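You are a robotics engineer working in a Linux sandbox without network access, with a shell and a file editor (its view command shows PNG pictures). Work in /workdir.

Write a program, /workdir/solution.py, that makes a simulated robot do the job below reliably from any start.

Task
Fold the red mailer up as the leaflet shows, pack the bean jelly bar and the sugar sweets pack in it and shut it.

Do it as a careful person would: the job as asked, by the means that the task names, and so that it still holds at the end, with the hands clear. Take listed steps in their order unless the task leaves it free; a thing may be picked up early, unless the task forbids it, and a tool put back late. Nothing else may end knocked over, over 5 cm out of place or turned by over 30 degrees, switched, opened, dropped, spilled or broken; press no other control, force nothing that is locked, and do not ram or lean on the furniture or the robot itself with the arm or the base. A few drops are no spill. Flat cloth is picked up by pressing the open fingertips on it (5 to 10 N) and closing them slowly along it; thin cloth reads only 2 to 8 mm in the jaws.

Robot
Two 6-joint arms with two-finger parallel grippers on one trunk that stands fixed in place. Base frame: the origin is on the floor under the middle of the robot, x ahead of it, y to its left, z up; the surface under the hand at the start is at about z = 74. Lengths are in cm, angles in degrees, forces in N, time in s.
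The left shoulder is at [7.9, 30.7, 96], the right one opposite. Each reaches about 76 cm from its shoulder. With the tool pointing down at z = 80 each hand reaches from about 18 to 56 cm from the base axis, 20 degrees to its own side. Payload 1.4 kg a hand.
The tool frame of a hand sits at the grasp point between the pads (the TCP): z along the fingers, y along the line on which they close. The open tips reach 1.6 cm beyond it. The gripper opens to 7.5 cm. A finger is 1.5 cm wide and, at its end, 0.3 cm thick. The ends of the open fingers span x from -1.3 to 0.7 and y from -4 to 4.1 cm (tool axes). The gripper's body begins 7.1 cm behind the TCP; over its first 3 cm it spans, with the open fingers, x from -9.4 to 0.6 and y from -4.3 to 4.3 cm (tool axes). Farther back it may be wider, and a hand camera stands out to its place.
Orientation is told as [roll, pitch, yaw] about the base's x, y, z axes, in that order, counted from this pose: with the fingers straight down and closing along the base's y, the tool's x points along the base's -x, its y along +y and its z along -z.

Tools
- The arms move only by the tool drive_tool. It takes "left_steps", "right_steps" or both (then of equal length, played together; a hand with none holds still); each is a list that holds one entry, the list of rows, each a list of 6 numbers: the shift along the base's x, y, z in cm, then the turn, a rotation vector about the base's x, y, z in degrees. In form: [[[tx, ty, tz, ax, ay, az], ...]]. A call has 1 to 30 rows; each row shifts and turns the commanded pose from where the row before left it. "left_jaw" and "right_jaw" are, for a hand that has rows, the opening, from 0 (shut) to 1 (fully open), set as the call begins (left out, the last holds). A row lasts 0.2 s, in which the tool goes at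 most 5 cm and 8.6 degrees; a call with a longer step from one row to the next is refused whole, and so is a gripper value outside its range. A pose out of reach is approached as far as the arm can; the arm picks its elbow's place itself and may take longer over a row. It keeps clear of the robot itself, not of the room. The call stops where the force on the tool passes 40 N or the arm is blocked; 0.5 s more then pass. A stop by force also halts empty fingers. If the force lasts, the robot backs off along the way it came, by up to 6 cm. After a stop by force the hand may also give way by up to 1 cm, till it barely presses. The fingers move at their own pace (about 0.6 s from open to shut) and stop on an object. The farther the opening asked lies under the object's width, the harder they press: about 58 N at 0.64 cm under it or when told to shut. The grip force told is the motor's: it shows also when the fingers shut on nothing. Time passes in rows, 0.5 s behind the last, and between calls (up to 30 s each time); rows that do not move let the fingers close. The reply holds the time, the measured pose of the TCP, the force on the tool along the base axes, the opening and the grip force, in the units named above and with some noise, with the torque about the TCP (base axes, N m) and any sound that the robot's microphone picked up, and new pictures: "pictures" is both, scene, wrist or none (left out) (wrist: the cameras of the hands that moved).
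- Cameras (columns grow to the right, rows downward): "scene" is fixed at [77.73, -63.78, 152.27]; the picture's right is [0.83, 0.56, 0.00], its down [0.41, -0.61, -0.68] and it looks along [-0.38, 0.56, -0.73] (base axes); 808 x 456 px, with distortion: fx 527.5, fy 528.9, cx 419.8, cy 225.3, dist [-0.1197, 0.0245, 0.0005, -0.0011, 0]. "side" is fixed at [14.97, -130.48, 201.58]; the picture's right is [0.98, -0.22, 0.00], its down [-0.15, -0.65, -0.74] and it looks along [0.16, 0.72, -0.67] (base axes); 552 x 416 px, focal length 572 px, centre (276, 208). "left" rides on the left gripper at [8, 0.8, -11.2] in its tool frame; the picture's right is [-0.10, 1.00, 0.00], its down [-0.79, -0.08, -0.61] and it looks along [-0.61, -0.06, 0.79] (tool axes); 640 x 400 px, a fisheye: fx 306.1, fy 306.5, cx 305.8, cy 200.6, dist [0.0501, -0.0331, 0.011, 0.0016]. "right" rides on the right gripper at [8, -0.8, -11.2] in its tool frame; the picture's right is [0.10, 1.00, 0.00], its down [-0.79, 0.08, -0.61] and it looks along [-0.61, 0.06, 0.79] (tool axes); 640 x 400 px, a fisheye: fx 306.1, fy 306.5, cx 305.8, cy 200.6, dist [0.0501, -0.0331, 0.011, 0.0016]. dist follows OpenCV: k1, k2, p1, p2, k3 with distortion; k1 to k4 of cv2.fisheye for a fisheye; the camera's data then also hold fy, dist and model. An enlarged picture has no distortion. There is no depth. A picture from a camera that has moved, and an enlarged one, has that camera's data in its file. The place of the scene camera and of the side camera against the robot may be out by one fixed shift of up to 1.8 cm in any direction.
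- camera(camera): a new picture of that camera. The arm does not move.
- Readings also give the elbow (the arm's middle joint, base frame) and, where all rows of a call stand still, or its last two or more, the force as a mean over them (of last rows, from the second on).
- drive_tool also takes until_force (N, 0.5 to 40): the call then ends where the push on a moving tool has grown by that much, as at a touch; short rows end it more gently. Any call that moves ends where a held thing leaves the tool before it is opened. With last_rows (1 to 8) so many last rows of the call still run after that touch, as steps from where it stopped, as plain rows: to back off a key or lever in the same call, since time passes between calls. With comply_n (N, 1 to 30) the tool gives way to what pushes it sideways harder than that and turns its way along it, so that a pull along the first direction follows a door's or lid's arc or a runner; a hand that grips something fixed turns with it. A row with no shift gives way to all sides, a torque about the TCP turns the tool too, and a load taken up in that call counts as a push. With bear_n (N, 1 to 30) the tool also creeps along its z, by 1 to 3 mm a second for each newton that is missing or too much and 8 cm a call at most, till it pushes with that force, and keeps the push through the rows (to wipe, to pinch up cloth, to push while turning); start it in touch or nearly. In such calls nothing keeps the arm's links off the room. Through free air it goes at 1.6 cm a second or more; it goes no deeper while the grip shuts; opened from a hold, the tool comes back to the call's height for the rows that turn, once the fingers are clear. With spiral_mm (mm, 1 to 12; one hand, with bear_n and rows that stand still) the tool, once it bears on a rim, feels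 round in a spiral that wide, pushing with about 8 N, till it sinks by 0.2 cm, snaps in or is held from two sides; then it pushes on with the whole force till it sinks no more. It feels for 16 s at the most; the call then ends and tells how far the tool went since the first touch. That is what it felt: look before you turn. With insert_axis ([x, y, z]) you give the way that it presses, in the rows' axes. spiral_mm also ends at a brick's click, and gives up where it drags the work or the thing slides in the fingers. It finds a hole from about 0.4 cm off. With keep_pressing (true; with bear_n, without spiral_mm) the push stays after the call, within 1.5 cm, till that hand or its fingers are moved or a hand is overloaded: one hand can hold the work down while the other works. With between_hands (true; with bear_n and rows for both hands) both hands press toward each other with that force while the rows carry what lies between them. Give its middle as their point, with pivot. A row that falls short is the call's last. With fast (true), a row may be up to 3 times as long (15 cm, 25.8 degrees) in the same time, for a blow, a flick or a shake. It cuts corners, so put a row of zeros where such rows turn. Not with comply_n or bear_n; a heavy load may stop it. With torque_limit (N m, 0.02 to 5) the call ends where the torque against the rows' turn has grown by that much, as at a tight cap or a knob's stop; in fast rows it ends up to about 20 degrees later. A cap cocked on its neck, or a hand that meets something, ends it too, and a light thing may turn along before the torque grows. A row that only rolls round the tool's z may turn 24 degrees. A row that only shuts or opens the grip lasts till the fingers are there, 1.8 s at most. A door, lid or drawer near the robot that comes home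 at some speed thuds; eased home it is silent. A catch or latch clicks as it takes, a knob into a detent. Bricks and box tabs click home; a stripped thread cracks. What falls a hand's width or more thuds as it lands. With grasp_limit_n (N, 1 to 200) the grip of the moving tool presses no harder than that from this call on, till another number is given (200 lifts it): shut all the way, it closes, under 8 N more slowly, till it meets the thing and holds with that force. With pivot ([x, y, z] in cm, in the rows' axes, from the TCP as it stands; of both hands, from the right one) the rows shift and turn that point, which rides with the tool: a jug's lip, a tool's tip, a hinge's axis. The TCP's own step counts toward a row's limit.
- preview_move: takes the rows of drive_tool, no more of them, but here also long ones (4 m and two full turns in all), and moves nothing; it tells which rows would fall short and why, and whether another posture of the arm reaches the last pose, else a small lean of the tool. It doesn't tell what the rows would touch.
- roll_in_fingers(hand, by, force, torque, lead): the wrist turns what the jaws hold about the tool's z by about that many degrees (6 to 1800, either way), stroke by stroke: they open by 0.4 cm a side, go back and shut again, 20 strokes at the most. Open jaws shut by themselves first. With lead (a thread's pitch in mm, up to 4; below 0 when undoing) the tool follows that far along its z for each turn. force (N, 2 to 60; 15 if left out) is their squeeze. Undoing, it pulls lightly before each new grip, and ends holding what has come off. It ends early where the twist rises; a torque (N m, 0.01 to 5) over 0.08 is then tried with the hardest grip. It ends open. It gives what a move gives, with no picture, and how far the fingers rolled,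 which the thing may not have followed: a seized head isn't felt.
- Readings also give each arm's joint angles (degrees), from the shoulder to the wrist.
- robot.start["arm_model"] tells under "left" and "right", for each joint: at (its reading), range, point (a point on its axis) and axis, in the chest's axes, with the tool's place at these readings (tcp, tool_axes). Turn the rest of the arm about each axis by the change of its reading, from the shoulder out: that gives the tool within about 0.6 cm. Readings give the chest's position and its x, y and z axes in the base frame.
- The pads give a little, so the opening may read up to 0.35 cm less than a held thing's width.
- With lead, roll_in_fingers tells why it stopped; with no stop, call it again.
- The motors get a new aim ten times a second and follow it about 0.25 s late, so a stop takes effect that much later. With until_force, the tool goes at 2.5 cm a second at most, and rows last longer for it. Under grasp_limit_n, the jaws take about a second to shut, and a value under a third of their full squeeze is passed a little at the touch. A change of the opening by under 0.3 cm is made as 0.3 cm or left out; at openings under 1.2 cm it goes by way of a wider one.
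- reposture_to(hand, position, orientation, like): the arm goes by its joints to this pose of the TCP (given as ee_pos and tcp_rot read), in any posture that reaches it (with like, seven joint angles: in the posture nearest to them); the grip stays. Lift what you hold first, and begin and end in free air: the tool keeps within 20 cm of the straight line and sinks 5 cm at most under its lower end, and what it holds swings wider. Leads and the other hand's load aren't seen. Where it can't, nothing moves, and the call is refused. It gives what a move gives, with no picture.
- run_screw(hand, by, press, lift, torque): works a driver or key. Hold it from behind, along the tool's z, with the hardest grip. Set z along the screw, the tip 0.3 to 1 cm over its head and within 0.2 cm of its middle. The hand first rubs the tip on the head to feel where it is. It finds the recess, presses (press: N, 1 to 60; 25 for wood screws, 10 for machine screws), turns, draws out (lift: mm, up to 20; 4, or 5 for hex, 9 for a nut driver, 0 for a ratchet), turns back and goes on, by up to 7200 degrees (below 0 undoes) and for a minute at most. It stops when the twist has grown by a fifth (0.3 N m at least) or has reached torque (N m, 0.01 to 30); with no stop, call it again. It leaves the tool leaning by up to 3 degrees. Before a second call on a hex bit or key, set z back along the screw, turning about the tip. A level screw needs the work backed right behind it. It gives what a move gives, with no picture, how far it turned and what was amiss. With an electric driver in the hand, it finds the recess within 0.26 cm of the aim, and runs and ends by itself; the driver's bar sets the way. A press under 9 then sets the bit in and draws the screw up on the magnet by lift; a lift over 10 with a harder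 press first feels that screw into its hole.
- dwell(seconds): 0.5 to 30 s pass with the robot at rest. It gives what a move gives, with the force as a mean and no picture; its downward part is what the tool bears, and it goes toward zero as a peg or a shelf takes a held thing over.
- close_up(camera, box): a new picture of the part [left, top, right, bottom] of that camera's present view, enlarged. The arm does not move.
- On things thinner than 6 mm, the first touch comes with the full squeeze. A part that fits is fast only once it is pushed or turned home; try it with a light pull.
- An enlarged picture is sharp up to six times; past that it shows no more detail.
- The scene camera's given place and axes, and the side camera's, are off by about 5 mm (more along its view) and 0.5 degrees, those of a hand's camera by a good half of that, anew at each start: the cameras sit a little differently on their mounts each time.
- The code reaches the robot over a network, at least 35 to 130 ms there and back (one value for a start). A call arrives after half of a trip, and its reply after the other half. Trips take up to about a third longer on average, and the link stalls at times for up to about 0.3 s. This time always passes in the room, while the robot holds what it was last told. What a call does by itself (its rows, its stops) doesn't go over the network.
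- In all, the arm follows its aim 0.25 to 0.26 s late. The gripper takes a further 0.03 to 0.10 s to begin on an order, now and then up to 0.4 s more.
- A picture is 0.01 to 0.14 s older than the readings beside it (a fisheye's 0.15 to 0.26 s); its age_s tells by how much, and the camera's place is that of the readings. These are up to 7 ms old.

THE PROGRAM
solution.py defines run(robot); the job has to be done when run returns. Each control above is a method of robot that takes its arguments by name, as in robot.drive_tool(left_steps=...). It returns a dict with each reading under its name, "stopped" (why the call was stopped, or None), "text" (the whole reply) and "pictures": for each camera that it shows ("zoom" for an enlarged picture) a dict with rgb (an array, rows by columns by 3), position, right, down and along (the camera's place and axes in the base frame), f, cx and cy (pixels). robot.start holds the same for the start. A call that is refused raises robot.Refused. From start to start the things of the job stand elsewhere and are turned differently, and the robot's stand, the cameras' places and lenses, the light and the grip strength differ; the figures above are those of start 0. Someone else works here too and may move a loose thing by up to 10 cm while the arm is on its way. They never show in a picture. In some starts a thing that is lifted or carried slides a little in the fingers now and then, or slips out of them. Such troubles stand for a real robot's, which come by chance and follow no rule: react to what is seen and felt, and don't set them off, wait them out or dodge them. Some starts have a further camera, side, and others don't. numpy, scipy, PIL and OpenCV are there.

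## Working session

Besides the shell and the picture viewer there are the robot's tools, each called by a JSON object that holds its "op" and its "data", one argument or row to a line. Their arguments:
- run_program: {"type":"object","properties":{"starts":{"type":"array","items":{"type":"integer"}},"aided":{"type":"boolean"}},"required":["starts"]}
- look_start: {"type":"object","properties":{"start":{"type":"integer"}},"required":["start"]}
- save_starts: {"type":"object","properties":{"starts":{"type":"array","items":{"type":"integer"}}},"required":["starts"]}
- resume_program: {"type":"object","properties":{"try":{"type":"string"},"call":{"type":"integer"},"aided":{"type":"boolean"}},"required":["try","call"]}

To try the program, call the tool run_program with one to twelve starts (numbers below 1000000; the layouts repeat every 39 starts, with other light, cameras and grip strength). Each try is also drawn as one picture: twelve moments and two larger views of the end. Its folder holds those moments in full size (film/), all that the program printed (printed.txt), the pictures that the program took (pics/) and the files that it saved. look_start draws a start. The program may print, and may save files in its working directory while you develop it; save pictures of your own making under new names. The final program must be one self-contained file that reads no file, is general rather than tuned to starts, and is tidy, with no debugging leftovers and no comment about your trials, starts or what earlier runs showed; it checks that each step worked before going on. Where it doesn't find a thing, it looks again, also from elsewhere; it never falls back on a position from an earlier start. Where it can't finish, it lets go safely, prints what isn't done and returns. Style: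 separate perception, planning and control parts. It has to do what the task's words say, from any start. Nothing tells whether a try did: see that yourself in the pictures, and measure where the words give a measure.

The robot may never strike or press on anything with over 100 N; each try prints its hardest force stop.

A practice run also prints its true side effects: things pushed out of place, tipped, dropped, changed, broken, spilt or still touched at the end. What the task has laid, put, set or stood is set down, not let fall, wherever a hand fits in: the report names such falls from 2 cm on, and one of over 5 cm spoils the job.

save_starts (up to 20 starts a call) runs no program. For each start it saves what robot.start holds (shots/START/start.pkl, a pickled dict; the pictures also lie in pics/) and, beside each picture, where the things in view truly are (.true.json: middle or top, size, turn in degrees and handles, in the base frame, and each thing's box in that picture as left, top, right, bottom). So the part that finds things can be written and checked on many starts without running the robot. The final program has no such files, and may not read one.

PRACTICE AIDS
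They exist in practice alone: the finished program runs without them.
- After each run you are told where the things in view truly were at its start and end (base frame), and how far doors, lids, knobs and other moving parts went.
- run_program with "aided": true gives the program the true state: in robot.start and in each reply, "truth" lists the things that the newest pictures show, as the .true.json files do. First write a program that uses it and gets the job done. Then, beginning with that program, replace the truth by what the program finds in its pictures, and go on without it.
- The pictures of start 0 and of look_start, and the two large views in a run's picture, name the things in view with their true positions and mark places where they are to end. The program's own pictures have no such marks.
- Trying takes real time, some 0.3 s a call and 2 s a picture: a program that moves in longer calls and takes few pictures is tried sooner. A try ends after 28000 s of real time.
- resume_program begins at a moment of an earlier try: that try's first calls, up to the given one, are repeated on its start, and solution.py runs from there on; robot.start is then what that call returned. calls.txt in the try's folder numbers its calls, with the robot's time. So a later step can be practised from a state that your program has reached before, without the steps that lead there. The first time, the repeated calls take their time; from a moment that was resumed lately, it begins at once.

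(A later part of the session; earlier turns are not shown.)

```bash
cd /workdir/dev; cat f_plan.py
```

```text
# ----------------------------------------------------------------------------
# Planning: goals and routes. They are written for the right hand in the
# mailer's frame and mirrored for the left one. Moments are in N cm.
# ----------------------------------------------------------------------------
WANTED_ROOM = 2.5
OPENING = 7.5
GRASP = vec(0.0, 0.0, 0.0)
BALL, BALL_RADIUS = vec(0.0, 0.0, 1.15), 0.45
NOTHING = (0.0, 0.0, 0.0)
FRONTWARD = (0.0, -1.0, 0.0)
SPRING_BACK = 21.0
CREASE_SET = (0.0, 20.0, 34.0, 100.0, 170.0), (0.0, 5.0, 14.0, 54.0, 90.0)
YIELD = {"front": 44.0, "back": 44.0, "lid": 40.0, "tuck": 38.0, "side": 22.0, "wing": 13.0, "ear": 12.0}
OTHER = {"left": "right", "right": "left"}
TAG = {"left": "L", "right": "R"}

TURNING_SPOT, PIVOT, TURNING_ROOM = vec(36.5, 0.0, TABLE + CARD), vec(0.0, 5.7, CARD), 63.5
BLANK_POSE = on_table(39.0, -7.0, 54.0)
LOWERING_POSE = on_table(34.0, -9.0, 35.0)
BENDING_POSE = on_table(36.0, 0.0, -55.0)
TRAY_POSE = on_table(39.0, 0.0, 0.0)
SHUTTING_POSE = on_table(39.0, -2.0, 30.0)


class Goal:
    """A true pose of the tool, and the force and moment that a point of the tool is to give there."""

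    def __init__(self, pose, force=NOTHING, point=TIP, moment=NOTHING):
        self.pose, self.point = pose, point
        self.force, self.moment = np.asarray(force, float), np.asarray(moment, float)

    def shifted(self, shift):
        return Goal(frame(None, shift) @ self.pose, point=self.point)

    def raised(self, height):
        return self.shifted(height * EZ)

    def drawn_back(self, distance):
        return self.shifted(-distance * self.pose[:3, 2])

    def giving(self, force=NOTHING, moment=NOTHING, point=None):
        return Goal(self.pose, force, self.point if point is None else point, moment)

    def from_behind(self, distance):
        return [self.drawn_back(distance), self]


class Stage:
    """The frame of the mailer or of one of its panels, with x towards one hand's own side."""

    def __init__(self, pose, side):
        self.sign = -MIRROR[side]
        self.axes, self.origin = pose[:3, :3] * [self.sign, 1.0, 1.0], pose[:3, 3]

    def goal(self, place, along, camera, point=TIP, force=NOTHING):
        """The goal that brings a point of the tool to a place, with its fingers and its camera in given directions."""
        R = tool_axes(self.axes @ along, self.axes @ camera)
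        point = point * [1.0, self.sign, 1.0]
        return Goal(frame(R, self.origin + self.axes @ place - R @ point), self.axes @ force, point)


def hovering(side, place, yaw, lean=0.0, towards=0.0):
    """The left hand at a place, turned, and with its fingers leaning towards a heading; mirrored for the right."""
    m = MIRROR[side]
    R = rotvec(lean * vec(sind(m * towards), -cosd(m * towards), 0.0)) @ rotvec(m * yaw * EZ) @ TOOL_DOWN
    return Goal(frame(R, vec(*place) * (1.0, m, 1.0)))


def parked(side):
    return hovering(side, (30.0, 32.0, 97.0), -50.0, 22.0, -60.0)


def tuning_views(side):
    return [hovering(side, *view) for view in (
        ((28, 14, 90), -30), ((35, 8, 87), -100, 20, -90), ((42, 10, 88), -75, 35, -10),
        ((38, 2, 86), 20, 30, -60), ((30, 5, 85), 30, 10, 60), ((30, 20, 86), -40, 25, -120))]


def lookouts(side):
    return [hovering(side, *view) for view in (
        ((46, 36, 100), 10, 25, 10), ((48, 22, 102), -10, 30, 0), ((33, 44, 98), 20), ((38, 16, 104), -20))]


class Room:
    """What one arm has to keep clear of: the table, the mailer, other things, the trunk and the other arm."""

    def __init__(self, estimate, side, gap, other, obstacles):
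        self.side, self.gap, self.other, self.obstacles = side, gap, other, obstacles
        self.estimate, self.frames = estimate, estimate.frames()

    def at(self, tool):
        balls = robot_balls(self.side, tool, self.gap)
        return min(card_gap(balls, self.frames, PANELS), trunk_gap(balls), ball_gap(balls, self.other) / 2,
                   np.min(balls[:, 2] - balls[:, 3]) - TABLE, self.estimate.joints_for(self.side, tool)[1] / 2 + 1.0,
                   *(box_gap(balls, low, high) for low, high in self.obstacles))

    def shortfall(self, poses, worst):
        """By how much a way along joint paths comes nearer to things than is wanted, or than its ends are."""
        q = [backward(self.side, pose)[0] for pose in poses]
        path = [forward(self.side, a + (b - a) * s)[0] for a, b in zip(q, q[1:])
                for s in np.linspace(0, 1, 3 + int(np.abs(b - a).max() / 5))]
        ends = [(self.at(pose), pose[:3, 3]) for pose in (poses[0], poses[-1])]
        short = 0.0
        for tool in path:
            wanted = min(WANTED_ROOM, *(room + 0.25 * np.linalg.norm(tool[:3, 3] - p) for room, p in ends))
            short = max(short, wanted - self.at(tool))
            if short >= worst:
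                break
        return short

    def way(self, start, goal):
        random = np.random.default_rng(0)
        best, least = [], self.shortfall([start, goal.pose], np.inf)
        for attempt in range(150):
            if least < 0.2 + 0.005 * attempt:
                break
            shares = [random.uniform(0.2, 0.8)] if attempt % 3 == 0 else random.uniform((0, 0.6), (0.4, 1))
            vias = []
            for share in shares:
                via = blend(blend(start, goal.pose, share), parked(self.side).pose, random.uniform(0, 1) ** 2)
                shift = random.normal((0.0, MIRROR[self.side], 1.5), 1.0) * (1.5 + attempt / 40)
                vias.append(frame(None, shift) @ via)
            short = self.shortfall([start, *vias, goal.pose], least)
            if short < least:
                best, least = vias, short
        return [Goal(via) for via in best] + [goal]


def slack_of(estimate, side, goals):
    """The degrees that the joints have to spare at some goals; less where the hand comes near the trunk."""
    return min(min(estimate.joints_for(side, goal.pose)[1], 4.0 * trunk_gap(robot_balls(side, goal.pose, OPENING)))
               for goal in goals)


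def pose_error(pose, target):
    """How far, and by how many degrees, a pose on the table is off a target."""
    return np.linalg.norm(pose[:2, 3] - target[:2, 3]), abs(wrap(heading(pose[:3, 0]) - heading(target[:3, 0])))


# -- the things to pack
def nearer_hand(pose):
    return "left" if pose[1, 3] > 0.0 else "right"


def in_the_way(item, pose, blank):
    """Whether an item lies where the blank is going to be drawn, turned and folded."""
    points = item.outline(pose)
    if np.min(np.hypot(points[:, 0] - 38.5, points[:, 1])) < 32.0:
        return True
    centres = drag_centres(blank)
    return any(np.min(beyond_panel(name, apply(inverse(blank), points - centre + centres[0]))) < 2.0
               for centre in centres for name in NAMES)


def spot_aside(item, side, blank):
    """A place for an item, lengthwise before a shoulder and clear of the blank."""
    spots = [flat_pose(x, y * MIRROR[side], TABLE, 180.0 * (side == "right"))
             for y in (39.0, 43.0, 47.0) for x in (44.0, 49.0, 39.0)]
    return next((spot for spot in spots if not in_the_way(item, spot, blank)), spots[-2])


def item_grip(pose, side, lean):
    return Stage(pose, side).goal((0.0, 0.0, 0.45), (-lean, 0.0, -1.0), EX)


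def best_grip(estimate, side, pose, most):
    """The item's pose, or its pose turned end for end, and the lean at which it is reached best; None if too far."""
    grips = [(turned, lean) for turned in (pose, nudged(pose, 0.0, 0.0, 180.0)) for lean in np.arange(0.0, most, 0.15)]
    slacks = [slack_of(estimate, side, item_grip(turned, side, lean).from_behind(5.0)) for turned, lean in grips]
    best = max(range(len(grips)), key=lambda k: min(slacks[k], 12.0) - grips[k][1])
    return grips[best] if slacks[best] > 5.0 else None


def rake_route(estimate, side, item, pose):
    """The open fingertips set down behind an item that is too far to grip, and draw it nearer."""
    centre, across = pose[:3, 3], pose[:3, 1]
    inward = across * np.sign(across @ (ARM_ROOT[side] - centre))
    routes = []
    for lean in (0.3, 0.5, 0.7, 0.9, 1.1):
        R = tool_axes(-lean * inward - EZ, inward)
        behind = centre - inward * (item.size[1] / 2 + 1.3 + 1.6 * lean) + 0.7 * EZ
        goal = Goal(frame(R, behind - R @ TIP))
        routes.append([goal.shifted(4.0 * EZ + 2.0 * inward), goal.raised(2.0), goal,
                       goal.shifted(10.0 * inward).giving(1.5 * inward), goal.shifted(9.0 * inward),
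                       goal.shifted(9.0 * inward + 5.0 * EZ)])
    return max(routes, key=lambda route: min(slack_of(estimate, side, route), 8.0))


def bed_in_tray(pose, item):
    """Where an item is laid. The bar goes under the upright lid, so its hand leans forward."""
    y, tilt = (3.5, 22.0) if item is BAR else (-1.6, 4.0)
    return pose @ frame(None, (0.0, y, CARD)) @ turn_about(vec(0.0, -item.size[1] / 2, 0.0), EX * tilt)


def packing_route(pose, side, item, lean):
    """Low beside the tray, up, over its side wall, and down to just above the item's bed."""
    goal, stage = item_grip(bed_in_tray(pose, item), side, lean), Stage(pose, side)
    forward_by = 2.5 if item is BAR else 0.5
    return [goal.shifted(stage.axes @ (x, -forward_by, z)) for x, z in ((22.0, 1.5), (21.0, 7.6), (0.0, 7.6))] + [
        goal.raised(0.6)]


# -- the flat blank
def drag_centres(pose):
    """The way of the blank's pivot to the turning spot; it first comes nearer, away from what stands behind it."""
    start = apply(pose, PIVOT)
    nearer = start - EX * np.clip(apply(pose, OUTLINE)[:, 0].max() - TURNING_ROOM, 0.0, 20.0)
    return [*np.linspace(start, nearer, 3, endpoint=False), *np.linspace(nearer, TURNING_SPOT, 6)]


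def drag_stroke(pose):
    """Places of the blank's pivot and turns about it for the next stroke towards its working pose."""
    start, end = apply(pose, PIVOT), apply(BLANK_POSE, PIVOT)
    turn = wrap(heading(BLANK_POSE[:3, 0]) - heading(pose[:3, 0]))
    turn += np.clip(turn, -5.0, 5.0)
    shares = np.linspace(0.0, 1.0, 9)
    if abs(turn) > 25.0 and np.linalg.norm(start - TURNING_SPOT) > 3.0:
        return drag_centres(pose), 0.0 * shares
    if abs(turn) > 62.0:
        return list(np.linspace(start, TURNING_SPOT, 9)), np.sign(turn) * 60.0 * (shares - 0.5)
    return [start + (end - start) * max(2.0 * s - 1.0, 0.0) for s in shares], turn * (shares - 0.5)


def lined_up(pose):
    """Whether the blank lies at its working pose, where its side flap will rise clear of the robot's beam."""
    shift, turn = pose_error(pose, BLANK_POSE)
    corner = apply(panel_frames(pose, {"floor": 28.0})["innerL"], (-INNER_END, -6.05, 0.0))
    return shift < 2.5 and turn < 6.0 and corner[0] > BEAM[1][0] + 0.8


def drag_route(estimate, side, centres, turns):
    """Shut fingertips press on the blank, as far from its pivot as there is card, and take it along."""
    arms = [MIRROR[side] * (rotvec(EZ * turn) @ EY) for turn in turns]
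    radii = np.arange(19.0, 5.0, -1.0)
    flat = apply(inverse(estimate.pose), centres[0] + np.outer(radii, arms[0]))
    radius = radii[np.argmax(np.min([beyond_panel(name, flat) for name in NAMES], axis=0) < -1.3)]
    spots = [centre + radius * arm for centre, arm in zip(centres, arms)]
    pulls = [3.2 * unit(b - a) for a, b in zip(spots, spots[1:])]
    routes = []
    for lean in (0.3, 0.5, 0.7):
        goals = [Stage(flat_pose(*spot, -90.0), side).goal(NOTHING, (-lean, lean - 0.2, -1.0), (0.8, -0.6, 0.0))
                 for spot in spots]
        routes.append([goals[0], goals[0].giving(-5.0 * EZ)]
                      + [goal.giving(pull - 5.0 * EZ) for goal, pull in zip(goals, pulls[:1] + pulls)])
    return max(routes, key=lambda route: min(slack_of(estimate, side, route), 10.0))


# -- creases
def set_after(angle):
    """The angle that a crease springs back to from a bend."""
    return float(np.interp(angle, *CREASE_SET))


def strain(angle, rest):
    """The share of its yield moment that a crease gives at an angle."""
    bend = max(float(np.interp(rest, *CREASE_SET[::-1])), rest + 20.0)
    return float(np.clip((angle - rest) / (bend - rest), 0.0, 1.0))


def named(side, name):
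    """The true name of a panel that the right hand's plans name so."""
    return name[:-1] + {"L": "R", "R": "L"}[name[-1]] if side == "left" and name[-1] in "LR" else name


def own_frames(side, angles, **changes):
    """The panels in the mailer's frame as the right hand's plans see them."""
    return panel_frames(np.eye(4), {**{named(side, name): angle for name, angle in angles.items()}, **changes})


class Flap:
    """A flap that is taken up by its free edge with the outer pad of the open hand."""

    def __init__(self, stage, hinge, outward, length, strength, camera, gap):
        self.stage, self.hinge, self.outward, self.camera = stage, vec(*hinge), outward, camera
        self.length, self.load, self.gap = length, strength / length, gap

    def goal(self, angle, lean, depth=0.0, inward=0.0, upward=0.0, short=0.0):
        """The tip on the edge, or on the face at a depth from the edge."""
        along = -sind(lean) * self.outward - cosd(lean) * EZ
        place = self.hinge + (self.length - depth) * (cosd(angle) * self.outward + sind(angle) * EZ)
        pad = TIP + EY * self.gap / 2 * np.sign(np.cross(along, self.camera) @ self.outward)
        return self.stage.goal(place + short * self.outward, along, self.camera, pad,
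                               upward * EZ - inward * self.outward)

    def bent(self, angle, rest):
        return self.load * np.clip((angle - rest) / SPRING_BACK, 0.0, 1.0) + 0.3

    def pushed(self, angle, lean, depth, across, along):
        """A goal with forces across the flap and along it towards its crease."""
        return self.goal(angle, lean, depth, along * cosd(angle) + across * sind(angle),
                         across * cosd(angle) - along * sind(angle))

    def catch(self, squeeze, lean):
        """Press on the table and slide against the flat edge."""
        return [self.goal(0, lean, 0, 0, -6, 1.2), self.goal(0, lean, 0, 2, -6), self.goal(0, lean, 0, squeeze + 1, -5)]

    def lift(self, squeeze, lean, top):
        """Take the edge up by friction, pushing along the card all the way."""
        return [self.pushed(a, lean, 0, self.bent(a, 0.0), squeeze * np.interp(a, (30.0, 60.0), (1.0, 0.5)))
                for a in np.linspace(0.0, top, 8)]

    def wedge(self):
        """The hand leans far out and brings its tip in under the raised edge, just above the table."""
        return [self.goal(0.0, 45.0, depth).raised(z) for depth, z in ((-2.0, 4.0), (-2.0, 0.65), (3.0, 0.65))]

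    def leaned_on(self, angle, load=1.0):
        """The tip on the flap's face; past upright it pushes so that the card does not slide on the table."""
        along = 2.5 * min(1.0, np.tan(np.radians(165.0 - max(angle, 120.0)))) * np.interp(angle, (90.0, 120.0), (0.0, 1.0))
        depth = np.interp(angle, (90.0, 140.0), (3.0, 2.2))
        return self.pushed(angle, np.interp(angle, (90.0, 120.0), (45.0, 42.0)), depth, 2.6 * load, along * load)


class Push:
    """The shut fingertips take a flap round its crease, pressing on a spot of its outer face."""

    def __init__(self, hinge, spot, strength, keys, touched=None):
        """Keys are rows of (angle, lean in x, lean in y, bearing of the hand's camera)."""
        self.hinge, self.spot, self.keys, self.touched = hinge, vec(*spot, 0.0), np.array(keys), touched or hinge
        panel = PANELS[hinge]
        self.force = strength / np.linalg.norm(np.cross(self.spot - panel.point, panel.axis))

    def goal(self, pose, side, angles, angle, load=0.0):
        flap = own_frames(side, angles, **{self.hinge: angle})[self.touched]
        x, y, bearing = (np.interp(angle, self.keys[:, 0], self.keys[:, k]) for k in (1, 2, 3))
        along = vec(x, y, -1.0)
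        overhang = np.tan(np.arcsin(np.clip(-unit(along) @ flap[:3, 2], 0.0, 0.7)))
        place = apply(flap, self.spot - (BALL_RADIUS + 2.3 * overhang) * EZ)
        return Stage(pose, side).goal(place, along, (sind(bearing), -cosd(bearing), 0.0), BALL,
                                      load * self.force * flap[:3, 2])


# -- holds that keep the mailer in place
def hold_on_back_wall(pose, side):
    return Stage(pose, side).goal((4.0, 12.0, CARD), (-0.8, -0.68, -1.0), (1.0, -0.14, 0.0))


def hold_on_floor(pose, side):
    return Stage(pose, side).goal((4.15, -0.8, CARD), (-0.15, 0.42, -1.0), (-0.36, -0.93, 0.0))


def hold_at_ears(pose, side, out):
    """The fingertips on the floor with the ends of both ears between them."""
    return Stage(pose, side).goal((EAR_X + out, 0.5, CARD), (0.0, 0.62, -1.0), FRONTWARD, TIP + 0.5 * EX)


def hold_behind(pose, side):
    """The fingertips on the table as a stop behind the back wall."""
    return Stage(pose, side).goal((3.0, HALF_DEPTH + 0.8, 0.0), (-0.8, -0.35, -1.0), EX)


# -- front wall, back wall and ears
EAR_PUSH = {
    "front": Push("front_earR", (14.9, -9.8), YIELD["ear"],
                  [(-15, -0.1, 0.35, -62), (70, -0.7, 0.31, -48), (156, -1.04, -0.05, -55)]),
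    "back": Push("back_earR", (14.9, 9.8), YIELD["ear"],
                 [(-15, -0.9, -0.07, -33), (70, -1.0, 0.1, -62), (156, -1.0, 0.65, -80)])}
WALL_PUSH = {
    "front": Push("front", (9.0, -11.6), 16.0, [(40, -0.5, 0.35, 90), (100, -0.5, 0.2, 90)]),
    "back": Push("back", (12.8, 17.0), 14.0, [(40, -0.9, -0.07, -33), (100, -0.9, 0.1, -45)], "wingR")}


def floor_flap(pose, side, front=0.0):
    """The floor and the front wall as one flap."""
    length = np.hypot(2 * HALF_DEPTH + WALL * cosd(front), WALL * sind(front))
    return Flap(Stage(pose, side), (2.6, HALF_DEPTH, 0.0), -EY, length, YIELD["back"], -EX, OPENING)


def front_grip(pose, side, floor, front, load=0.0):
    """The grip on the front wall. Under load it bears the back crease on the table while the front one bends."""
    wall = panel_frames(pose, {"floor": floor, "front": front})["front"]
    goal = Stage(wall, side).goal((3.2, -10.9, CARD / 2), EY, EX, GRASP)
    foot = apply(inverse(goal.pose) @ pose, PANELS["back"].point)
    return goal.giving(-load * YIELD["front"] / (2 * HALF_DEPTH * cosd(min(floor, 60.0))) * EZ, point=foot)


def within_reach(floor, front):
    """Angles that put the grip on the front wall at the same place, with the hand no steeper than the arm allows."""
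    excess = max(floor + front - 80.0, 0.0) * (floor > 20.0)
    return floor + 0.32 * excess, front - 1.32 * excess


def lowering_route(pose, side, floor, front):
    """The raised floor is brought down by its front wall, which stays upright, so that the lid comes up."""
    lifted, lowered = frame(None, 0.4 * EZ) @ pose, frame(None, 0.4 * EZ) @ LOWERING_POSE
    route = [front_grip(blend(lifted, lowered, s), side, *within_reach(floor + (52.0 - floor) * s, front))
             for s in (0.0, 0.25, 0.5, 0.75, 1.0)]
    return route + [front_grip(LOWERING_POSE, side, 52.0 * (1.0 - s), max(10.0 + 80.0 * s, front), 1.0)
                    for s in (0.1, 0.25, 0.5, 0.75, 1.0)]


def sliding_route(start, end, side, front, load):
    return [front_grip(blend(start, end, s), side, 0.0, front, load) for s in (0.25, 0.5, 0.75, 1.0)]


# -- side walls
def side_flap(pose, side):
    return Flap(Stage(pose, side), (HALF_WIDTH, -1.0, 0.0), EX, INNER_END - HALF_WIDTH, YIELD["side"], FRONTWARD, 3.6)


def curling_route(pose, side):
    """From the lifted edge the pad bends the inner wall up a little more, then lets it down."""
    pad = TIP - EY * side_flap(pose, side).gap / 2
    return [Stage(pose, side).goal((x, -1.0, z), (-sind(lean), 0.0, -cosd(lean)), FRONTWARD, pad, force)
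            for x, z, lean, force in ((22.0, 5.2, 18.0, (-5.5, 0.0, -2.5)), (20.8, 5.8, 24.0, (-4.5, 0.0, -3.0)),
                                      (23.0, 4.5, 30.0, NOTHING), (25.3, 2.5, 35.0, NOTHING))]


def under_side(pose, side, x, z, force=NOTHING):
    """The outer fingertip at a place under the side flap, the hand leaning far out."""
    return Stage(pose, side).goal((x, -1.0, z), (-1.15, 0.15, -1.0), FRONTWARD, TIP - EY * OPENING / 2, force)


def raise_side(pose, side, outer, rim, load):
    flap = panel_frames(np.eye(4), {"outerR": outer, "rimR": rim + 8.0 * load})
    x, _, z = apply(flap["innerR"], (INNER_X + 1.4, 0.0, 0.0))
    return under_side(pose, side, x, z, 2.8 * load * flap["outerR"][:3, 2])


def roll_over(pose, side, outer, rim, inner, reach, lean, force=NOTHING, gap=OPENING):
    """The inner fingertip turns the inner wall over while the other finger comes to back the outer wall."""
    frames = panel_frames(np.eye(4), {"outerR": outer, "rimR": rim, "innerR": inner})
    spot = apply(frames["innerR"], (INNER_X + reach, -1.0, 0.0))
    thickness = np.interp(outer + rim + inner, (150.0, 200.0), (0.3, 0.0))
    corner = 0.5 * np.interp(outer + rim + inner, (100.0, 150.0, 210.0, 260.0), (0.0, 1.0, 1.0, 0.0))
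    point = TIP + vec(corner, gap / 2 + thickness, 0.0)
    return Stage(pose, side).goal(spot, (-sind(lean), 0.55, -cosd(lean)), FRONTWARD, point, force)


def rolling_routes(pose, side, outer, rim, inner):
    """The goals that push a raised side upright, and the goals, with their gaps, that bend it over the ears."""
    if rim + inner > 85.0:
        return ([behind_side(pose, side, a, 55.0, OPENING, push)
                 for a, push in ((outer - 12.0, 0.0), (max(outer, 70.0), 2.5), (89.0, 4.5))],
                [(behind_side(pose, side, 90.0, lean, gap, 4.5), gap) for lean, gap in ((35.0, 5.2), (12.0, 3.6))])
    up = [roll_over(pose, side, a, rim + b, inner + b / 3, 4.3, lean, (-push, 0.0, 0.0)) for a, b, lean, push in (
        (outer - 7.0, 0, 45, 0.0), (max(outer, 60.0), 4, 45, 1.0), (75, 6, 45, 1.2), (85, 8, 40, 1.2))]
    return up, [(roll_over(pose, side, a, max(b, rim + 8.0), max(c, inner + 3.0), 2.6, lean, (-x, 0.0, -z), gap), gap)
                for a, b, c, lean, x, z, gap in (
                    (86, 0, 0, 30, 1.3, 1.5, OPENING), (90, 45, 11, 15, 1.5, 4.0, OPENING),
                    (90, 68, 13, 5, 1.0, 4.5, OPENING), (90, 85, 15, 0, 0.5, 5.0, 5.5), (90, 90, 25, 0, 0.5, 5.0, 3.6))]


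def behind_side(pose, side, outer, lean, gap, push):
    """The outer fingertip on the outer wall of a side that is doubled already, with the inner one above it."""
    wall = panel_frames(np.eye(4), {"outerR": outer})["outerR"]
    return Stage(pose, side).goal(apply(wall, (HALF_WIDTH + 4.3, -0.6, 0.0)), (-sind(lean), 0.55, -cosd(lean)),
                                  FRONTWARD, TIP - EY * gap / 2, push * wall[:3, 2])


def straddle(pose, side, z, gap=0.9, down=0.0):
    """The fingers on both sides of a side wall, the outer one along its face, with their tips at a height."""
    place = (HALF_WIDTH + CARD / 2 - gap / 2, -0.3, z)
    return Stage(pose, side).goal(place, (0.0, 0.55, -1.0), FRONTWARD, TIP + 0.5 * EX, -down * EZ)


# -- the lid
WING_PUSH = Push("wingR", (13.7, 19.6), YIELD["wing"],
                 [(-15, -2.0, -0.05, -47), (80, -1.5, 0.3, -27), (168, -0.3, 1.67, -41)])
TUCK_PUSH = Push("tuck", (1.0, TUCK_Y + 3.5), YIELD["tuck"], [(30, -0.25, 0.4, 35), (108, -0.37, 1.2, 70)])
PINCH = 4.7


def tuck_grip(pose, side, angles, load=0.0, **changes):
    """The grip on the tuck flap. Under load it bends the flap's crease and bears down through the lid."""
    tuck = panel_frames(pose, {**angles, **changes})["tuck"]
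    goal = Stage(tuck, side).goal((3.0, TUCK_END - 2.0, CARD / 2), (-0.6, -1.0, 0.0), EX, GRASP)
    crease = apply(inverse(goal.pose) @ tuck, (0.0, TUCK_Y, CARD / 2))
    return goal.giving(pose[:3, :3] @ vec(0.0, 1.2, -4.0) * load, 30.0 * load * pose[:3, 0], crease)


def tuck_force(flap, tuck, reach, tuck_moment, lid_moment):
    """The force on a spot of the tuck flap that loads its crease and the lid's as told."""
    across, lid = tuck_moment / reach, TUCK_Y - LID_Y
    along = (lid_moment - across * (reach + lid * cosd(tuck))) / (lid * sind(tuck))
    return across * flap[:3, 2] + along * flap[:3, 1]


def on_tuck_face(pose, side, angles, lid, tuck, lid_load):
    """The shut fingertips on the tuck flap draw the lid down."""
    flap = panel_frames(pose, {**angles, "lid": lid, "tuck": tuck})["tuck"]
    force = tuck_force(flap, tuck, 3.5, YIELD["tuck"] * strain(tuck, angles["tuck"]), lid_load * YIELD["lid"])
    return TUCK_PUSH.goal(pose, side, {**angles, "lid": lid}, tuck).giving(force)


def on_tuck_edge(pose, side, angles, lid, tuck, load):
    """The flank of the shut fingers on the tuck flap's edge bends it and leaves the lid as it is."""
    flap = own_frames(side, angles, lid=lid, tuck=tuck)["tuck"]
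    return Stage(pose, side).goal(apply(flap, (-2.0, TUCK_END, 0.0)), (-0.25, -0.05, -1.0), EX, vec(0.0, -0.55, 0.1),
                                  tuck_force(flap, tuck, TUCK_END - TUCK_Y, 26.0 * load, 0.0))


def pinch_tuck(pose, side, angles, lid, tuck, load):
    """The lower fingertip holds the tuck flap in, with the upper one over the lid."""
    flap, lean = own_frames(side, angles, lid=lid, tuck=tuck)["tuck"], max(lid, 56.0) - 31.0
    force = tuck_force(flap, tuck, 4.0, 26.0 * load, max(lid - angles["lid"], 0.0))
    return Stage(pose, side).goal(apply(flap, (-2.0, TUCK_Y + 4.0, 0.0)), (-0.08, sind(lean), -cosd(lean)), EX,
                                  TIP + EY * PINCH / 2, force)


def on_lid(pose, side, angles, lid, y, down):
    """The upper fingertip presses the lid home while the lower one swings out over the front wall."""
    lean = np.interp(lid, (70.0, 80.0, 90.0), (39.0, 16.0, 4.0))
    return Stage(pose, side).goal(apply(own_frames(side, angles, lid=lid)["lid"], (-2.0, y, 0.0)),
                                  (-0.08, sind(lean), -cosd(lean)), EX, TIP - EY * PINCH / 2,
                                  (0.0, 1.5 * (lid < 80), -down))
```

```bash
cd /workdir/dev; cat g_hands.py h_eyes.py z_hook.py
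```

```text
# ----------------------------------------------------------------------------
# Control: moves to true poses, with a lead for the force to push with and for the joints' friction
# ----------------------------------------------------------------------------
JOINT_FRICTION = vec(0.2, 0.65, 0.3, 0.35, 0.35, 0.3)


class Mishap(Exception):
    """A move went wrong; its step may be tried again."""


class GiveUp(Exception):
    """A step cannot be done."""


def row_between(a, b):
    return np.r_[b[:3, 3] - a[:3, 3], turn_of(b[:3, :3] @ a[:3, :3].T)]


class Hands:
    def __init__(self, robot, estimate):
        self.robot, self.estimate, self.reply = robot, estimate, robot.start
        self.sent, self.rest, self.lead, self.slip = {}, {}, {}, {}
        self.clicks = 0
        for side in SIDES:
            self.anchor(side)

    def anchor(self, side):
        self.sent[side] = read_pose(self.reply, side)
        self.rest[side] = backward(side, self.sent[side])[0]
        self.lead[side], self.slip[side] = np.zeros(6), np.zeros(6)

    def joints(self, side):
        return backward(side, read_pose(self.reply, side))[0]

    def pose(self, side):
        return self.estimate.tool(side, self.joints(side))

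    def aim(self, side):
        return self.estimate.tool(side, self.rest[side])

    def gap(self, side):
        return self.reply[side + "_finger_gap"]

    def balls(self, side):
        return robot_balls(side, self.pose(side), self.gap(side))

    def move(self, routes, step=1.0, jaws=None, by_joints=False, hold=0, **options):
        """Move each hand through its goals, all in step, by so many cm a row."""
        routes = {side: route if isinstance(route, list) else [route] for side, route in routes.items()}
        states = {side: [(self.rest[side], self.lead[side], self.slip[side])] for side in routes}
        for leg in zip(*routes.values()):
            ways = {side: self.way(side, states[side][-1], goal, by_joints) for side, goal in zip(routes, leg)}
            count = max(self.rows_needed(side, way, step) for side, way in ways.items())
            for side, way in ways.items():
                for k in range(count):
                    q, lead = way((k + 1) / count)
                    before, _, slip = states[side][-1]
                    states[side].append((q, lead, np.clip(slip + 2.0 * (q - before), -JOINT_FRICTION, JOINT_FRICTION)))
        self.send({side: rows[1:] + rows[-1:] * hold for side, rows in states.items()}, jaws or {}, options)

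    def way(self, side, state, goal, by_joints):
        q0, lead0, _ = state
        q1 = self.estimate.joints_for(side, goal.pose)[0]
        lead1 = joint_lead(side, q1, goal.force, goal.point, goal.moment)
        start = self.estimate.tool(side, q0)

        def at(s):
            q = q0 + (q1 - q0) * s if by_joints else self.estimate.joints_for(side, blend(start, goal.pose, s))[0]
            return q, lead0 + (lead1 - lead0) * s
        return at

    @staticmethod
    def rows_needed(side, way, step):
        poses = [forward(side, sum(way(s)))[0] for s in np.linspace(0, 1, 7)]
        rows = np.array([row_between(a, b) for a, b in zip(poses, poses[1:])])
        turn = min(6.5, 4.0 * step)
        need = max(np.linalg.norm(rows[:, :3], axis=1).max() / step, np.linalg.norm(rows[:, 3:], axis=1).max() / turn)
        return max(1, int(np.ceil(6 * need - 0.01)))

    def send(self, states, jaws, options):
        poses = {side: [forward(side, sum(state))[0] for state in rows] for side, rows in states.items()}
        total = len(next(iter(states.values())))
        for begin in range(0, total, 30):
            end = min(begin + 30, total)
            call = dict(options)
            for side in states:
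                chain = [self.sent[side]] + poses[side][begin:end]
                call[side + "_steps"] = [[row_between(a, b).tolist() for a, b in zip(chain, chain[1:])]]
                if side in jaws:
                    call[side + "_jaw"] = float(np.clip(jaws[side] / OPENING, 0.0, 1.0))
                self.sent[side] = chain[-1]
                self.rest[side], self.lead[side], self.slip[side] = states[side][end - 1]
            self.reply = self.robot.drive_tool(**call)
            self.clicks += "click" in self.reply["text"]
            trouble = self.reply["stopped"] or ("out of reach" in self.reply["text"] and "out of reach")
            if trouble:
                for side in states:
                    self.anchor(side)
                if self.reply["stopped"] and len(states) == 1:
                    self.bear_again(OTHER[next(iter(states))])
                raise Mishap(trouble)

    def bear_again(self, side):
        """A stop takes the lead off the resting hand too; give it back."""
        rest, lead, slip = self.rest[side], self.lead[side], self.slip[side]
        self.anchor(side)
        if np.any(lead):
            start = self.rest[side]
            self.send({side: [(start + (rest - start) * s, lead * s, slip * s) for s in np.linspace(0.2, 1.0, 5)]}, {}, {})

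    def give(self, side, point):
        """How far a point of the tool moves for a newton of lead along each axis."""
        q = self.joints(side)
        here = apply(forward(side, q)[0], point)
        return np.column_stack([apply(forward(side, q + joint_lead(side, q, axis, point))[0], point) - here
                                for axis in np.eye(3)])

    def miss(self, side, goal):
        return apply(goal.pose, goal.point) - apply(self.pose(side), goal.point)

    def behind(self, side, goal):
        """The newtons that a push lacks, told by how far its point trails the goal."""
        way = unit(goal.force)
        return float(way @ self.miss(side, goal) / (way @ self.give(side, goal.point) @ way))

    def push(self, side, route, spare):
        """Push through goals one at a time, mending the planned force by up to some newtons as the card answers."""
        extra = 0.0
        for goal in route:
            extra = float(np.clip(extra, -np.linalg.norm(goal.force), spare))
            self.move({side: goal.giving(goal.force + extra * unit(goal.force))})
            extra += 0.6 * self.behind(side, goal)

    def steer(self, side, route, spare):
        """Go through goals one at a time, mending the planned force in any direction to keep the point on them."""
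        extra = np.zeros(3)
        for goal in route:
            extra = unit(extra) * min(np.linalg.norm(extra), spare)
            self.move({side: goal.giving(goal.force + extra)}, 0.8, hold=1)
            extra = extra + 0.6 * np.linalg.solve(self.give(side, goal.point), self.miss(side, goal))

    def travel(self, side, goal, gap=None, obstacles=()):
        """Go through free air to a goal, round whatever is in the way."""
        gap = self.gap(side) if gap is None else gap
        room = Room(self.estimate, side, max(gap, self.gap(side)), self.balls(OTHER[side]), obstacles)
        self.move({side: room.way(self.aim(side), goal)}, 4.0, {side: gap}, by_joints=True, hold=1)

    def carry(self, side, goal):
        """Go in a straight line, turning the way that the joints allow."""
        start, end = self.rest[side], self.estimate.joints_for(side, goal.pose)[0]
        route = [Goal(frame(self.estimate.tool(side, start + (end - start) * s)[:3, :3],
                            blend(self.aim(side), goal.pose, s)[:3, 3])) for s in (0.25, 0.5, 0.75)]
        self.move({side: route + [goal]}, 2.5, hold=1)

    def wait(self, sides, rows=2, jaws=None, **options):
        states = {side: [(self.rest[side], self.lead[side], self.slip[side])] * rows for side in sides}
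        self.send(states, jaws or {}, options)

    def dwell(self, seconds):
        for begun in range(0, seconds, 30):
            self.reply = self.robot.dwell(seconds=min(30, seconds - begun))

    def grip(self, side, force, rows=3):
        self.wait([side], rows, {side: 0.0}, grasp_limit_n=force)

    def open(self, side, gap):
        self.wait([side], 3, {side: gap}, grasp_limit_n=200)

    def bear(self, side, force):
        """Bear down with another force."""
        self.move({side: Goal(self.aim(side), -force * EZ)}, 0.5, hold=2)

    def ease(self, side):
        """Take the lead off a hand and return where it stands."""
        here = Goal(self.pose(side))
        self.move({side: here})
        return here

    def settle(self, *sides, tries=2):
        """Take out what friction or a load has left of the way."""
        for _ in range(tries):
            off = [side for side in sides
                   if np.linalg.norm(apply(self.pose(side), TIP) - apply(self.aim(side), TIP)) > 0.15]
            if not off:
                return
            for side in off:
                self.slip[side] = self.slip[side] + np.clip(self.rest[side] - self.joints(side), -1.0, 1.0)
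            self.wait(off)


# ----------------------------------------------------------------------------
# Looking: takes the pictures and keeps the estimate and the items' places up to date
# ----------------------------------------------------------------------------
LIKE_ENOUGH = 0.66


class Eyes:
    def __init__(self, robot, hands, estimate):
        self.robot, self.hands, self.estimate = robot, hands, estimate
        self.fixed = {name: Picture(data) for name, data in robot.start["pictures"].items() if name not in SIDES}
        self.places, self.locked = {}, {"floor"}

    def view(self, camera):
        return View(camera, self.robot.camera(camera=camera)["pictures"][camera], self.hands.reply)

    def enlarged(self, camera):
        """The part of a fixed camera's view that the mailer is in."""
        picture = self.fixed[camera]
        points = placed(self.estimate.frames(), RING_PANEL, RING_POINT)[0]
        pixels = picture.project(np.vstack([points + 6.0 * way for way in (EX, EY, EZ, -EX, -EY)]))
        size = vec(picture.width, picture.height)
        span = size * min(1.0, np.max(np.ptp(pixels, axis=0) / size))
        low = np.clip((pixels.min(0) + pixels.max(0) - span) / 2, 0.0, size - span)
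        reply = self.robot.close_up(camera=camera, box=[int(value) for value in (*low, *(low + span))])
        return View(camera, reply["pictures"]["zoom"], self.hands.reply)

    def update(self, views, silhouettes, starts):
        """Fit the estimate from the best of some steps, or leave it as it is if the result does not match."""
        estimate = self.estimate
        before = estimate.pose, estimate.angles, estimate.tune, estimate.cov
        (step, _), start = max(((silhouettes.climb(start, estimate.doubts()), start) for start in starts),
                               key=lambda climb: climb[0][1])
        estimate.pose, estimate.angles = estimate.moved(start)
        if estimate.fit(views, step - start) > 0.35 and Silhouettes(estimate, views).misfit() < 0.25:
            return True
        estimate.pose, estimate.angles, estimate.tune, estimate.cov = before
        return False

    def look(self, *sides, **rival):
        """See how the mailer stands. Rival angles are tried as well as the expected ones."""
        views = [self.enlarged(camera) for camera in self.fixed] + [self.view(side) for side in sides]
        loose = [name not in self.locked for name in NAMES] & (self.estimate.doubts()[3:] < 2.0)
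        self.estimate.loosen(np.r_[0.6, 0.6, 2.0, 1.5 * loose])
        change = np.r_[0.0, 0.0, 0.0, [rival.get(name, angle) - angle for name, angle in self.estimate.angles.items()]]
        starts = [0.0 * change] + [change] * bool(rival)
        if not self.update(views, Silhouettes(self.estimate, views), starts):
            self.search((12.0, 12.0), 45.0)

    def search(self, reach, turn):
        """Seek the mailer with all cameras, so far from where it is thought to be."""
        views = [self.view(camera) for camera in (*self.fixed, *SIDES)]
        self.estimate.expect_at(self.estimate.pose, 2.0, 8.0)
        silhouettes = Silhouettes(self.estimate, views)
        if not self.update(views, silhouettes, [silhouettes.search(reach, turn)]):
            raise Mishap("the mailer is not seen")

    def tune(self, side):
        """Learn an arm's errors from its camera's view of the resting blank."""
        self.estimate.fit([self.view(side)], 0.0 * GRAIN, 9)

    def find(self, item, cameras, centre=(48.0, 0.0), reach=54.0, level=TABLE):
        """The item's pose as the first of some cameras that sees it tells, or None."""
        for camera in cameras:
            likeness, pose = find_item(item, self.estimate, self.view(camera), centre, reach, level)
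            if likeness > LIKE_ENOUGH:
                self.places[item] = pose
                return pose
        return None


# dev-only hooks
import pickle, os, sys, time, traceback
LOG = open('log.txt', 'a')
OPT = dict(override=True, resume=None, until=None, keep=True)
def log(*a):
    def f(x):
        if isinstance(x, np.ndarray): return np.round(x, 1).tolist()
        if isinstance(x, (float, np.floating)): return round(float(x), 2)
        if isinstance(x, dict): return ' '.join(f'{k}={f(v)}' for k, v in x.items())
        if isinstance(x, (list, tuple)): return [f(v) for v in x]
        return x
    print(*[f(x) for x in a], file=LOG, flush=True)
TRUE_NAMES = {'inner wall': 'inner', 'front ear': 'front_ear', 'back ear': 'back_ear', 'wall top': 'rim', 'outer wall': 'outer', 'front wall': 'front', 'back wall': 'back', 'lid': 'lid', 'lid wing': 'wing', 'tuck flap': 'tuck'}
def short(n):
    w = n.split()[2:]; tag = {'left': 'L', 'right': 'R'}.get(w[0], '')
    return TRUE_NAMES[' '.join(w[1:] if tag else w)] + tag
def caller(depth=2, n=3):
    f = sys._getframe(depth); w = []
    while f:
        if f.f_code.co_name not in ('<lambda>', 'persist', 'call', 'send', 'move', 'wrapped', 'hooked_look', '<dictcomp>', '<listcomp>') and isinstance(f.f_locals.get('self'), Crew): w.append(f'{f.f_code.co_name}:{f.f_lineno}')
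        f = f.f_back
    return '<'.join(w[:n])
class Spy:
    def __init__(self, robot):
        self.r = robot; self.start = robot.start; self.Refused = robot.Refused; self.n = 0; self.T = {}; self.fresh = {}; self.last = robot.start; self.note(robot.start); self.calls = open('where.txt', 'a')
    def note(self, r):
        for t in r.get('truth', []) or []:
            if r.get('pictures') or t['name'] not in self.T: self.T[t['name']] = t; self.fresh[t['name']] = self.n
    def __getattr__(self, name):
        def call(**kw):
            r = getattr(self.r, name)(**kw); self.n += 1; self.note(r)
            if 'left_ee_pos' in r: self.last = r
            L = self.last; m = [s for s in SIDES if s + '_steps' in kw]
            print(self.n, round(L['t'], 1), name, kw.get('camera', ''), caller(), *[f"{s[0]}{len(kw[s + '_steps'][0])} p{np.round(L[s + '_ee_pos'], 1).tolist()} F{np.round(L[s + '_ft_force']).astype(int).tolist()} g{L[s + '_finger_gap']}" for s in m], file=self.calls, flush=True)
            for line in r.get('text', '').split('\n'):
                if line.strip() and not line.startswith(('t:', 'left_', 'right_', 'chest', 'truth', 'stops so far')) and name not in ('camera', 'close_up', 'preview_move') and 'joints allow' not in line: log(f'  [{self.n}] !', line[:200], caller(n=2))
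            return r
        return call
    def since(self, n): return {k: t for k, t in self.T.items() if self.fresh[k] > n}
PIVOT_Y = {'back_ear': 9.86, 'front_ear': -9.86, 'wing': 19.35}
def true_state(T, est):
    """true pose (or None), angles seen, and the floor's roll, in the estimate's terms"""
    raw = {short(n): t['now'] for n, t in T.items() if 'now' in t and n.startswith('red mailer')}
    A = {**est.angles, 'back': est.angles['back'] + est.angles['floor'], **raw, 'floor': 0.0}
    F = panel_frames(np.eye(4), A); P, Q = [], []
    for n, t in T.items():
        if 'now' in t and n.startswith('red mailer'):
            p = PANELS[short(n)]
            if all(k in raw or k == 'floor' for k in lineage(p.name)[:-1]) and (p.parent in (None, 'floor') or len(raw) < 8):
                c = p.point + EY * PIVOT_Y.get(p.name[:-1], 0)
                for d in (-5, 5): P.append(apply(F[p.name], c + d * p.axis)); Q.append(vec(*t['pivot']) + d * vec(*t['axis']))
    if len(P) < 4: return None, {k: v for k, v in raw.items() if k != 'back'}, 0.0
    P, Q = np.array(P), np.array(Q); R = Rotation.align_vectors(Q - Q.mean(0), P - P.mean(0))[0].as_matrix()
    M = frame(R, Q.mean(0) - R @ P.mean(0)); yaw = heading(R[:, 0]); L = rotvec(-EZ * yaw) @ R
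    raw['floor'] = float(np.degrees(np.arctan2(-L[2, 1], L[1, 1])))
    if 'back' in raw: raw['back'] -= raw['floor']
    crease = apply(M, PANELS['back'].point); o = crease - rotvec(EZ * yaw) @ PANELS['back'].point
    return flat_pose(o[0], o[1], TABLE, yaw), raw, (float(np.degrees(np.arcsin(R[2, 0]))), o[2] - TABLE)
def where(P): return np.array([P[0, 3], P[1, 3], wrap(heading(P[:3, 0]) + 90)])
_View = View.__init__
def _view_init(self, camera, data, reply):
    _View(self, camera, data, reply); self.raw = (camera, data, reply)
View.__init__ = _view_init
def packed_view(v):
    c, d, r = v.raw
    return c, {**d, 'rgb': cv2.imencode('.png', np.ascontiguousarray(d['rgb']), [cv2.IMWRITE_PNG_COMPRESSION, 1])[1]}, {a: b for a, b in r.items() if a not in ('pictures', 'text', 'truth')}
def snapshot(est): return dict(tune=est.tune.copy(), pose=est.pose.copy(), angles=dict(est.angles), cov=est.cov.copy())
STAT = {}
_fit, _misfit = Estimate.fit, Silhouettes.misfit
def _hfit(self, *a, **k):
    STAT['match'] = r = _fit(self, *a, **k); return r
def _hmis(self):
    STAT['mis'] = r = _misfit(self); return r
Estimate.fit, Silhouettes.misfit = _hfit, _hmis
def hook_eyes(name):
    inner = getattr(Eyes, name)
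    def hooked_look(self, *a, **k):
        R, est = self.robot, self.estimate
        if getattr(self, 'inside', 0):
            log('    (lost)', STAT); return inner(self, *a, **k)
        n0, prior, t0 = R.n, snapshot(est), time.process_time(); self.got = []; self.inside = 1; STAT.clear()
        try: return inner(self, *a, **k)
        finally:
            self.inside = 0; cpu = time.process_time() - t0; T = R.since(n0)
            P, A, roll = true_state(T, est); told = self.__dict__.setdefault('told', {})
            if OPT['keep']: pickle.dump(dict(kind=name, args=a, kw=k, prior=prior, post=snapshot(est), locked=set(self.locked), views=[packed_view(v) for v in self.got], truth=T, at=caller(1)), open(f'L{R.n:04d}.pkl', 'wb'))
            off = where(est.pose) - where(P) if P is not None else np.zeros(3); off[2] = wrap(off[2])
            shown = {}
            for key, v in est.angles.items():
                if key in A and abs(v - A[key]) > 3.0: shown[key] = f'{v:.0f}(T{A[key]:.0f})'; told[key] = v
                elif abs(v - told.get(key, 0)) > 3.0: shown[key] = f'{v:.0f}' + '?' * (key not in A and bool(T)); told[key] = v
            bad = np.linalg.norm(off[:2]) > 2.0 or abs(off[2]) > 5 or any(abs(est.angles[key] - v) > 14 for key, v in A.items())
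            if name != 'tune' or bad or a[0] == 'right' and getattr(self, 'tn', 0) % 6 == 0:
                log(f"[{R.n}] {R.last['t']:.0f}s {caller(1, 2)}", where(est.pose), 'off', off if P is not None else '-', shown, f"m{STAT.get('match', 0):.2f}/{STAT.get('mis', 0):.2f} {cpu:.0f}s", *(['roll', roll] if P is not None and (abs(roll[0]) > 2 or abs(roll[1]) > .5) else []), 'BAD' * int(bad))
            if name == 'tune' and a[0] == 'right': self.tn = getattr(self, 'tn', 0) + 1
            if bad and OPT['override'] and name != 'tune':
                est.tune, est.cov = prior['tune'], prior['cov']; est.expect(2.0, **A)
                if P is not None: est.expect_at(P, .6, 1.5)
    setattr(Eyes, name, hooked_look)
for _n in ('look', 'search', 'tune'): hook_eyes(_n)
for _n in ('view', 'enlarged'):
    def _wrap(inner):
        def wrapped(self, *a, **k):
            v = inner(self, *a, **k); self.__dict__.setdefault('got', []).append(v); del self.got[:-8]; return v
        return wrapped
    setattr(Eyes, _n, _wrap(getattr(Eyes, _n)))
_find_item = find_item
def find_item(item, estimate, view, centre, reach, level=TABLE):
    likeness, pose = _find_item(item, estimate, view, centre, reach, level); t = SPY.T.get(item.name)
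    if OPT['keep']: pickle.dump(dict(item=item.name, prior=snapshot(estimate), views=[packed_view(view)], centre=centre, reach=reach, level=level, truth=t), open(f'I{SPY.n:04d}.pkl', 'wb'))
    log(f'  [{SPY.n}] {item.name[:4]} {view.camera} {likeness:.2f}', np.array([*pose[:2, 3], heading(pose[:3, 0])]), *(['true', t['centre'], t['yaw'], t['tilt'], 'old' * (SPY.fresh[item.name] < SPY.n)] if t else []))
    return likeness, pose
_mishap = Mishap.__init__
def _hmishap(self, *a):
    _mishap(self, *a); log(f'  [{SPY.n}] MISHAP', *a, caller(1))
Mishap.__init__ = _hmishap
def save_job(job, tag):
    H, E = job.hands, job.eyes
    pickle.dump(dict(est=snapshot(job.estimate), hands={k: v for k, v in H.__dict__.items() if k not in ('robot', 'estimate', 'reply')}, n=SPY.n, T=SPY.T, fresh=SPY.fresh, last={a: b for a, b in H.reply.items() if a not in ('pictures', 'truth')},
                     fixed={c: {**p.__dict__, 'rgb': None} for c, p in E.fixed.items()}, places={i.name: p for i, p in E.places.items()}, locked=E.locked, eyes={k: v for k, v in E.__dict__.items() if k not in ('robot', 'estimate', 'hands', 'fixed', 'places', 'got')},
                     job={k: v for k, v in job.__dict__.items() if k not in ('estimate', 'hands', 'eyes', 'holding')}, holding=job.holding and (job.holding[0], job.holding[1].__name__), tag=tag), open(f'S{SPY.n:04d}.pkl', 'wb'))
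def load_job(job, path):
    S = pickle.load(open(path, 'rb')); job.estimate.__dict__.update(S['est']); job.hands.__dict__.update(S['hands']); job.hands.reply = SPY.last = S['last']
    SPY.n, SPY.T, SPY.fresh = S['n'], S['T'], S['fresh']; job.__dict__.update(S['job']); job.eyes.__dict__.update(S['eyes'])
    job.holding = S['holding'] and (S['holding'][0], globals()[S['holding'][1]])
    job.eyes.fixed = {}
    for c, d in S['fixed'].items(): p = Picture.__new__(Picture); p.__dict__.update(d); job.eyes.fixed[c] = p
    job.eyes.places = {i: S['places'][i.name] for i in (BAR, PACK) if i.name in S['places']}
_persist = Crew.persist
class Enough(BaseException): pass
def _hpersist(self, what, act, done, *a, **k):
    if OPT['resume']:
        if not what.startswith(OPT['resume'][1]): return
        load_job(self, OPT['resume'][0]); OPT['resume'] = None; RESUMED.append(1)
    if OPT['until'] and what.startswith(OPT['until']): save_job(self, what); log(f'== [{SPY.n}] until', what); raise Enough
    def logged(count):
        save_job(self, what); log(f'== [{SPY.n}] {what} #{count}'); act(count)
    return _persist(self, what, logged, done, *a, **k)
Crew.persist = _hpersist
RESUMED = []
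for _n in ('survey', 'locate', 'free_hands', 'park', 'line_up'):
    def _skip(inner):
        def wrapped(self, *a, **k):
            if not OPT['resume']: return inner(self, *a, **k)
        return wrapped
    setattr(Job, _n, _skip(getattr(Job, _n)))
_run = run
def run(robot):
    global SPY
    SPY = Spy(robot); t0 = time.time()
    if OPT['resume']: SPY.start = {**robot.start, 'pictures': robot.start.get('pictures') or {}}
    try: _run(SPY)
    except Enough: pass
    except Exception: log(traceback.format_exc()); print('CRASH')
    log('END', SPY.n, 'calls', SPY.last['t'], 's; real', round(time.time() - t0), 'cpu', round(time.process_time()))
def peek(job, tag, side=None, goal=None, cams=('scene', 'side', 'right', 'left'), box=None):
    n0 = SPY.n
    for c in cams:
        if c in job.eyes.fixed: job.eyes.enlarged(c)
        elif c in SIDES: job.eyes.view(c)
    P, A, roll = true_state(SPY.since(n0), job.estimate); told = job.__dict__.setdefault('peeked', {})
    ch = {k: round(v) for k, v in A.items() if abs(v - told.get(k, 0)) > 1.5}; told.update({k: A[k] for k in ch}); M = job.pose[:3, :3]
    log(f'[{SPY.n}] {tag}', where(P) if P is not None else '-', ch, *(['miss', job.hands.miss(side, goal) @ M, 'F', vec(*SPY.last[side + '_ft_force']) @ M, 'plan', goal.force @ M] if side else []))
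OPT['peek'] = (); OPT['cams'] = ('scene', 'side')
_move = Hands.move
def _hmove(self, routes, *a, **k):
    _move(self, routes, *a, **k); f = sys._getframe(1)
    while f and not isinstance(f.f_locals.get('self'), Crew): f = f.f_back
    if f and f.f_code.co_name in OPT['peek']:
        side = list(routes)[-1]; r = routes[side]; goal = r[-1] if isinstance(r, list) else r; job = f.f_locals['self']
        tip = apply(inverse(job.pose) @ self.pose(side), goal.point)
        peek(job, f'{f.f_code.co_name}:{f.f_lineno} g{self.gap(side)} at{np.round(tip, 1).tolist()}', side, goal, [side if c == 'own' else c for c in OPT['cams']])
Hands.move = _hmove
```

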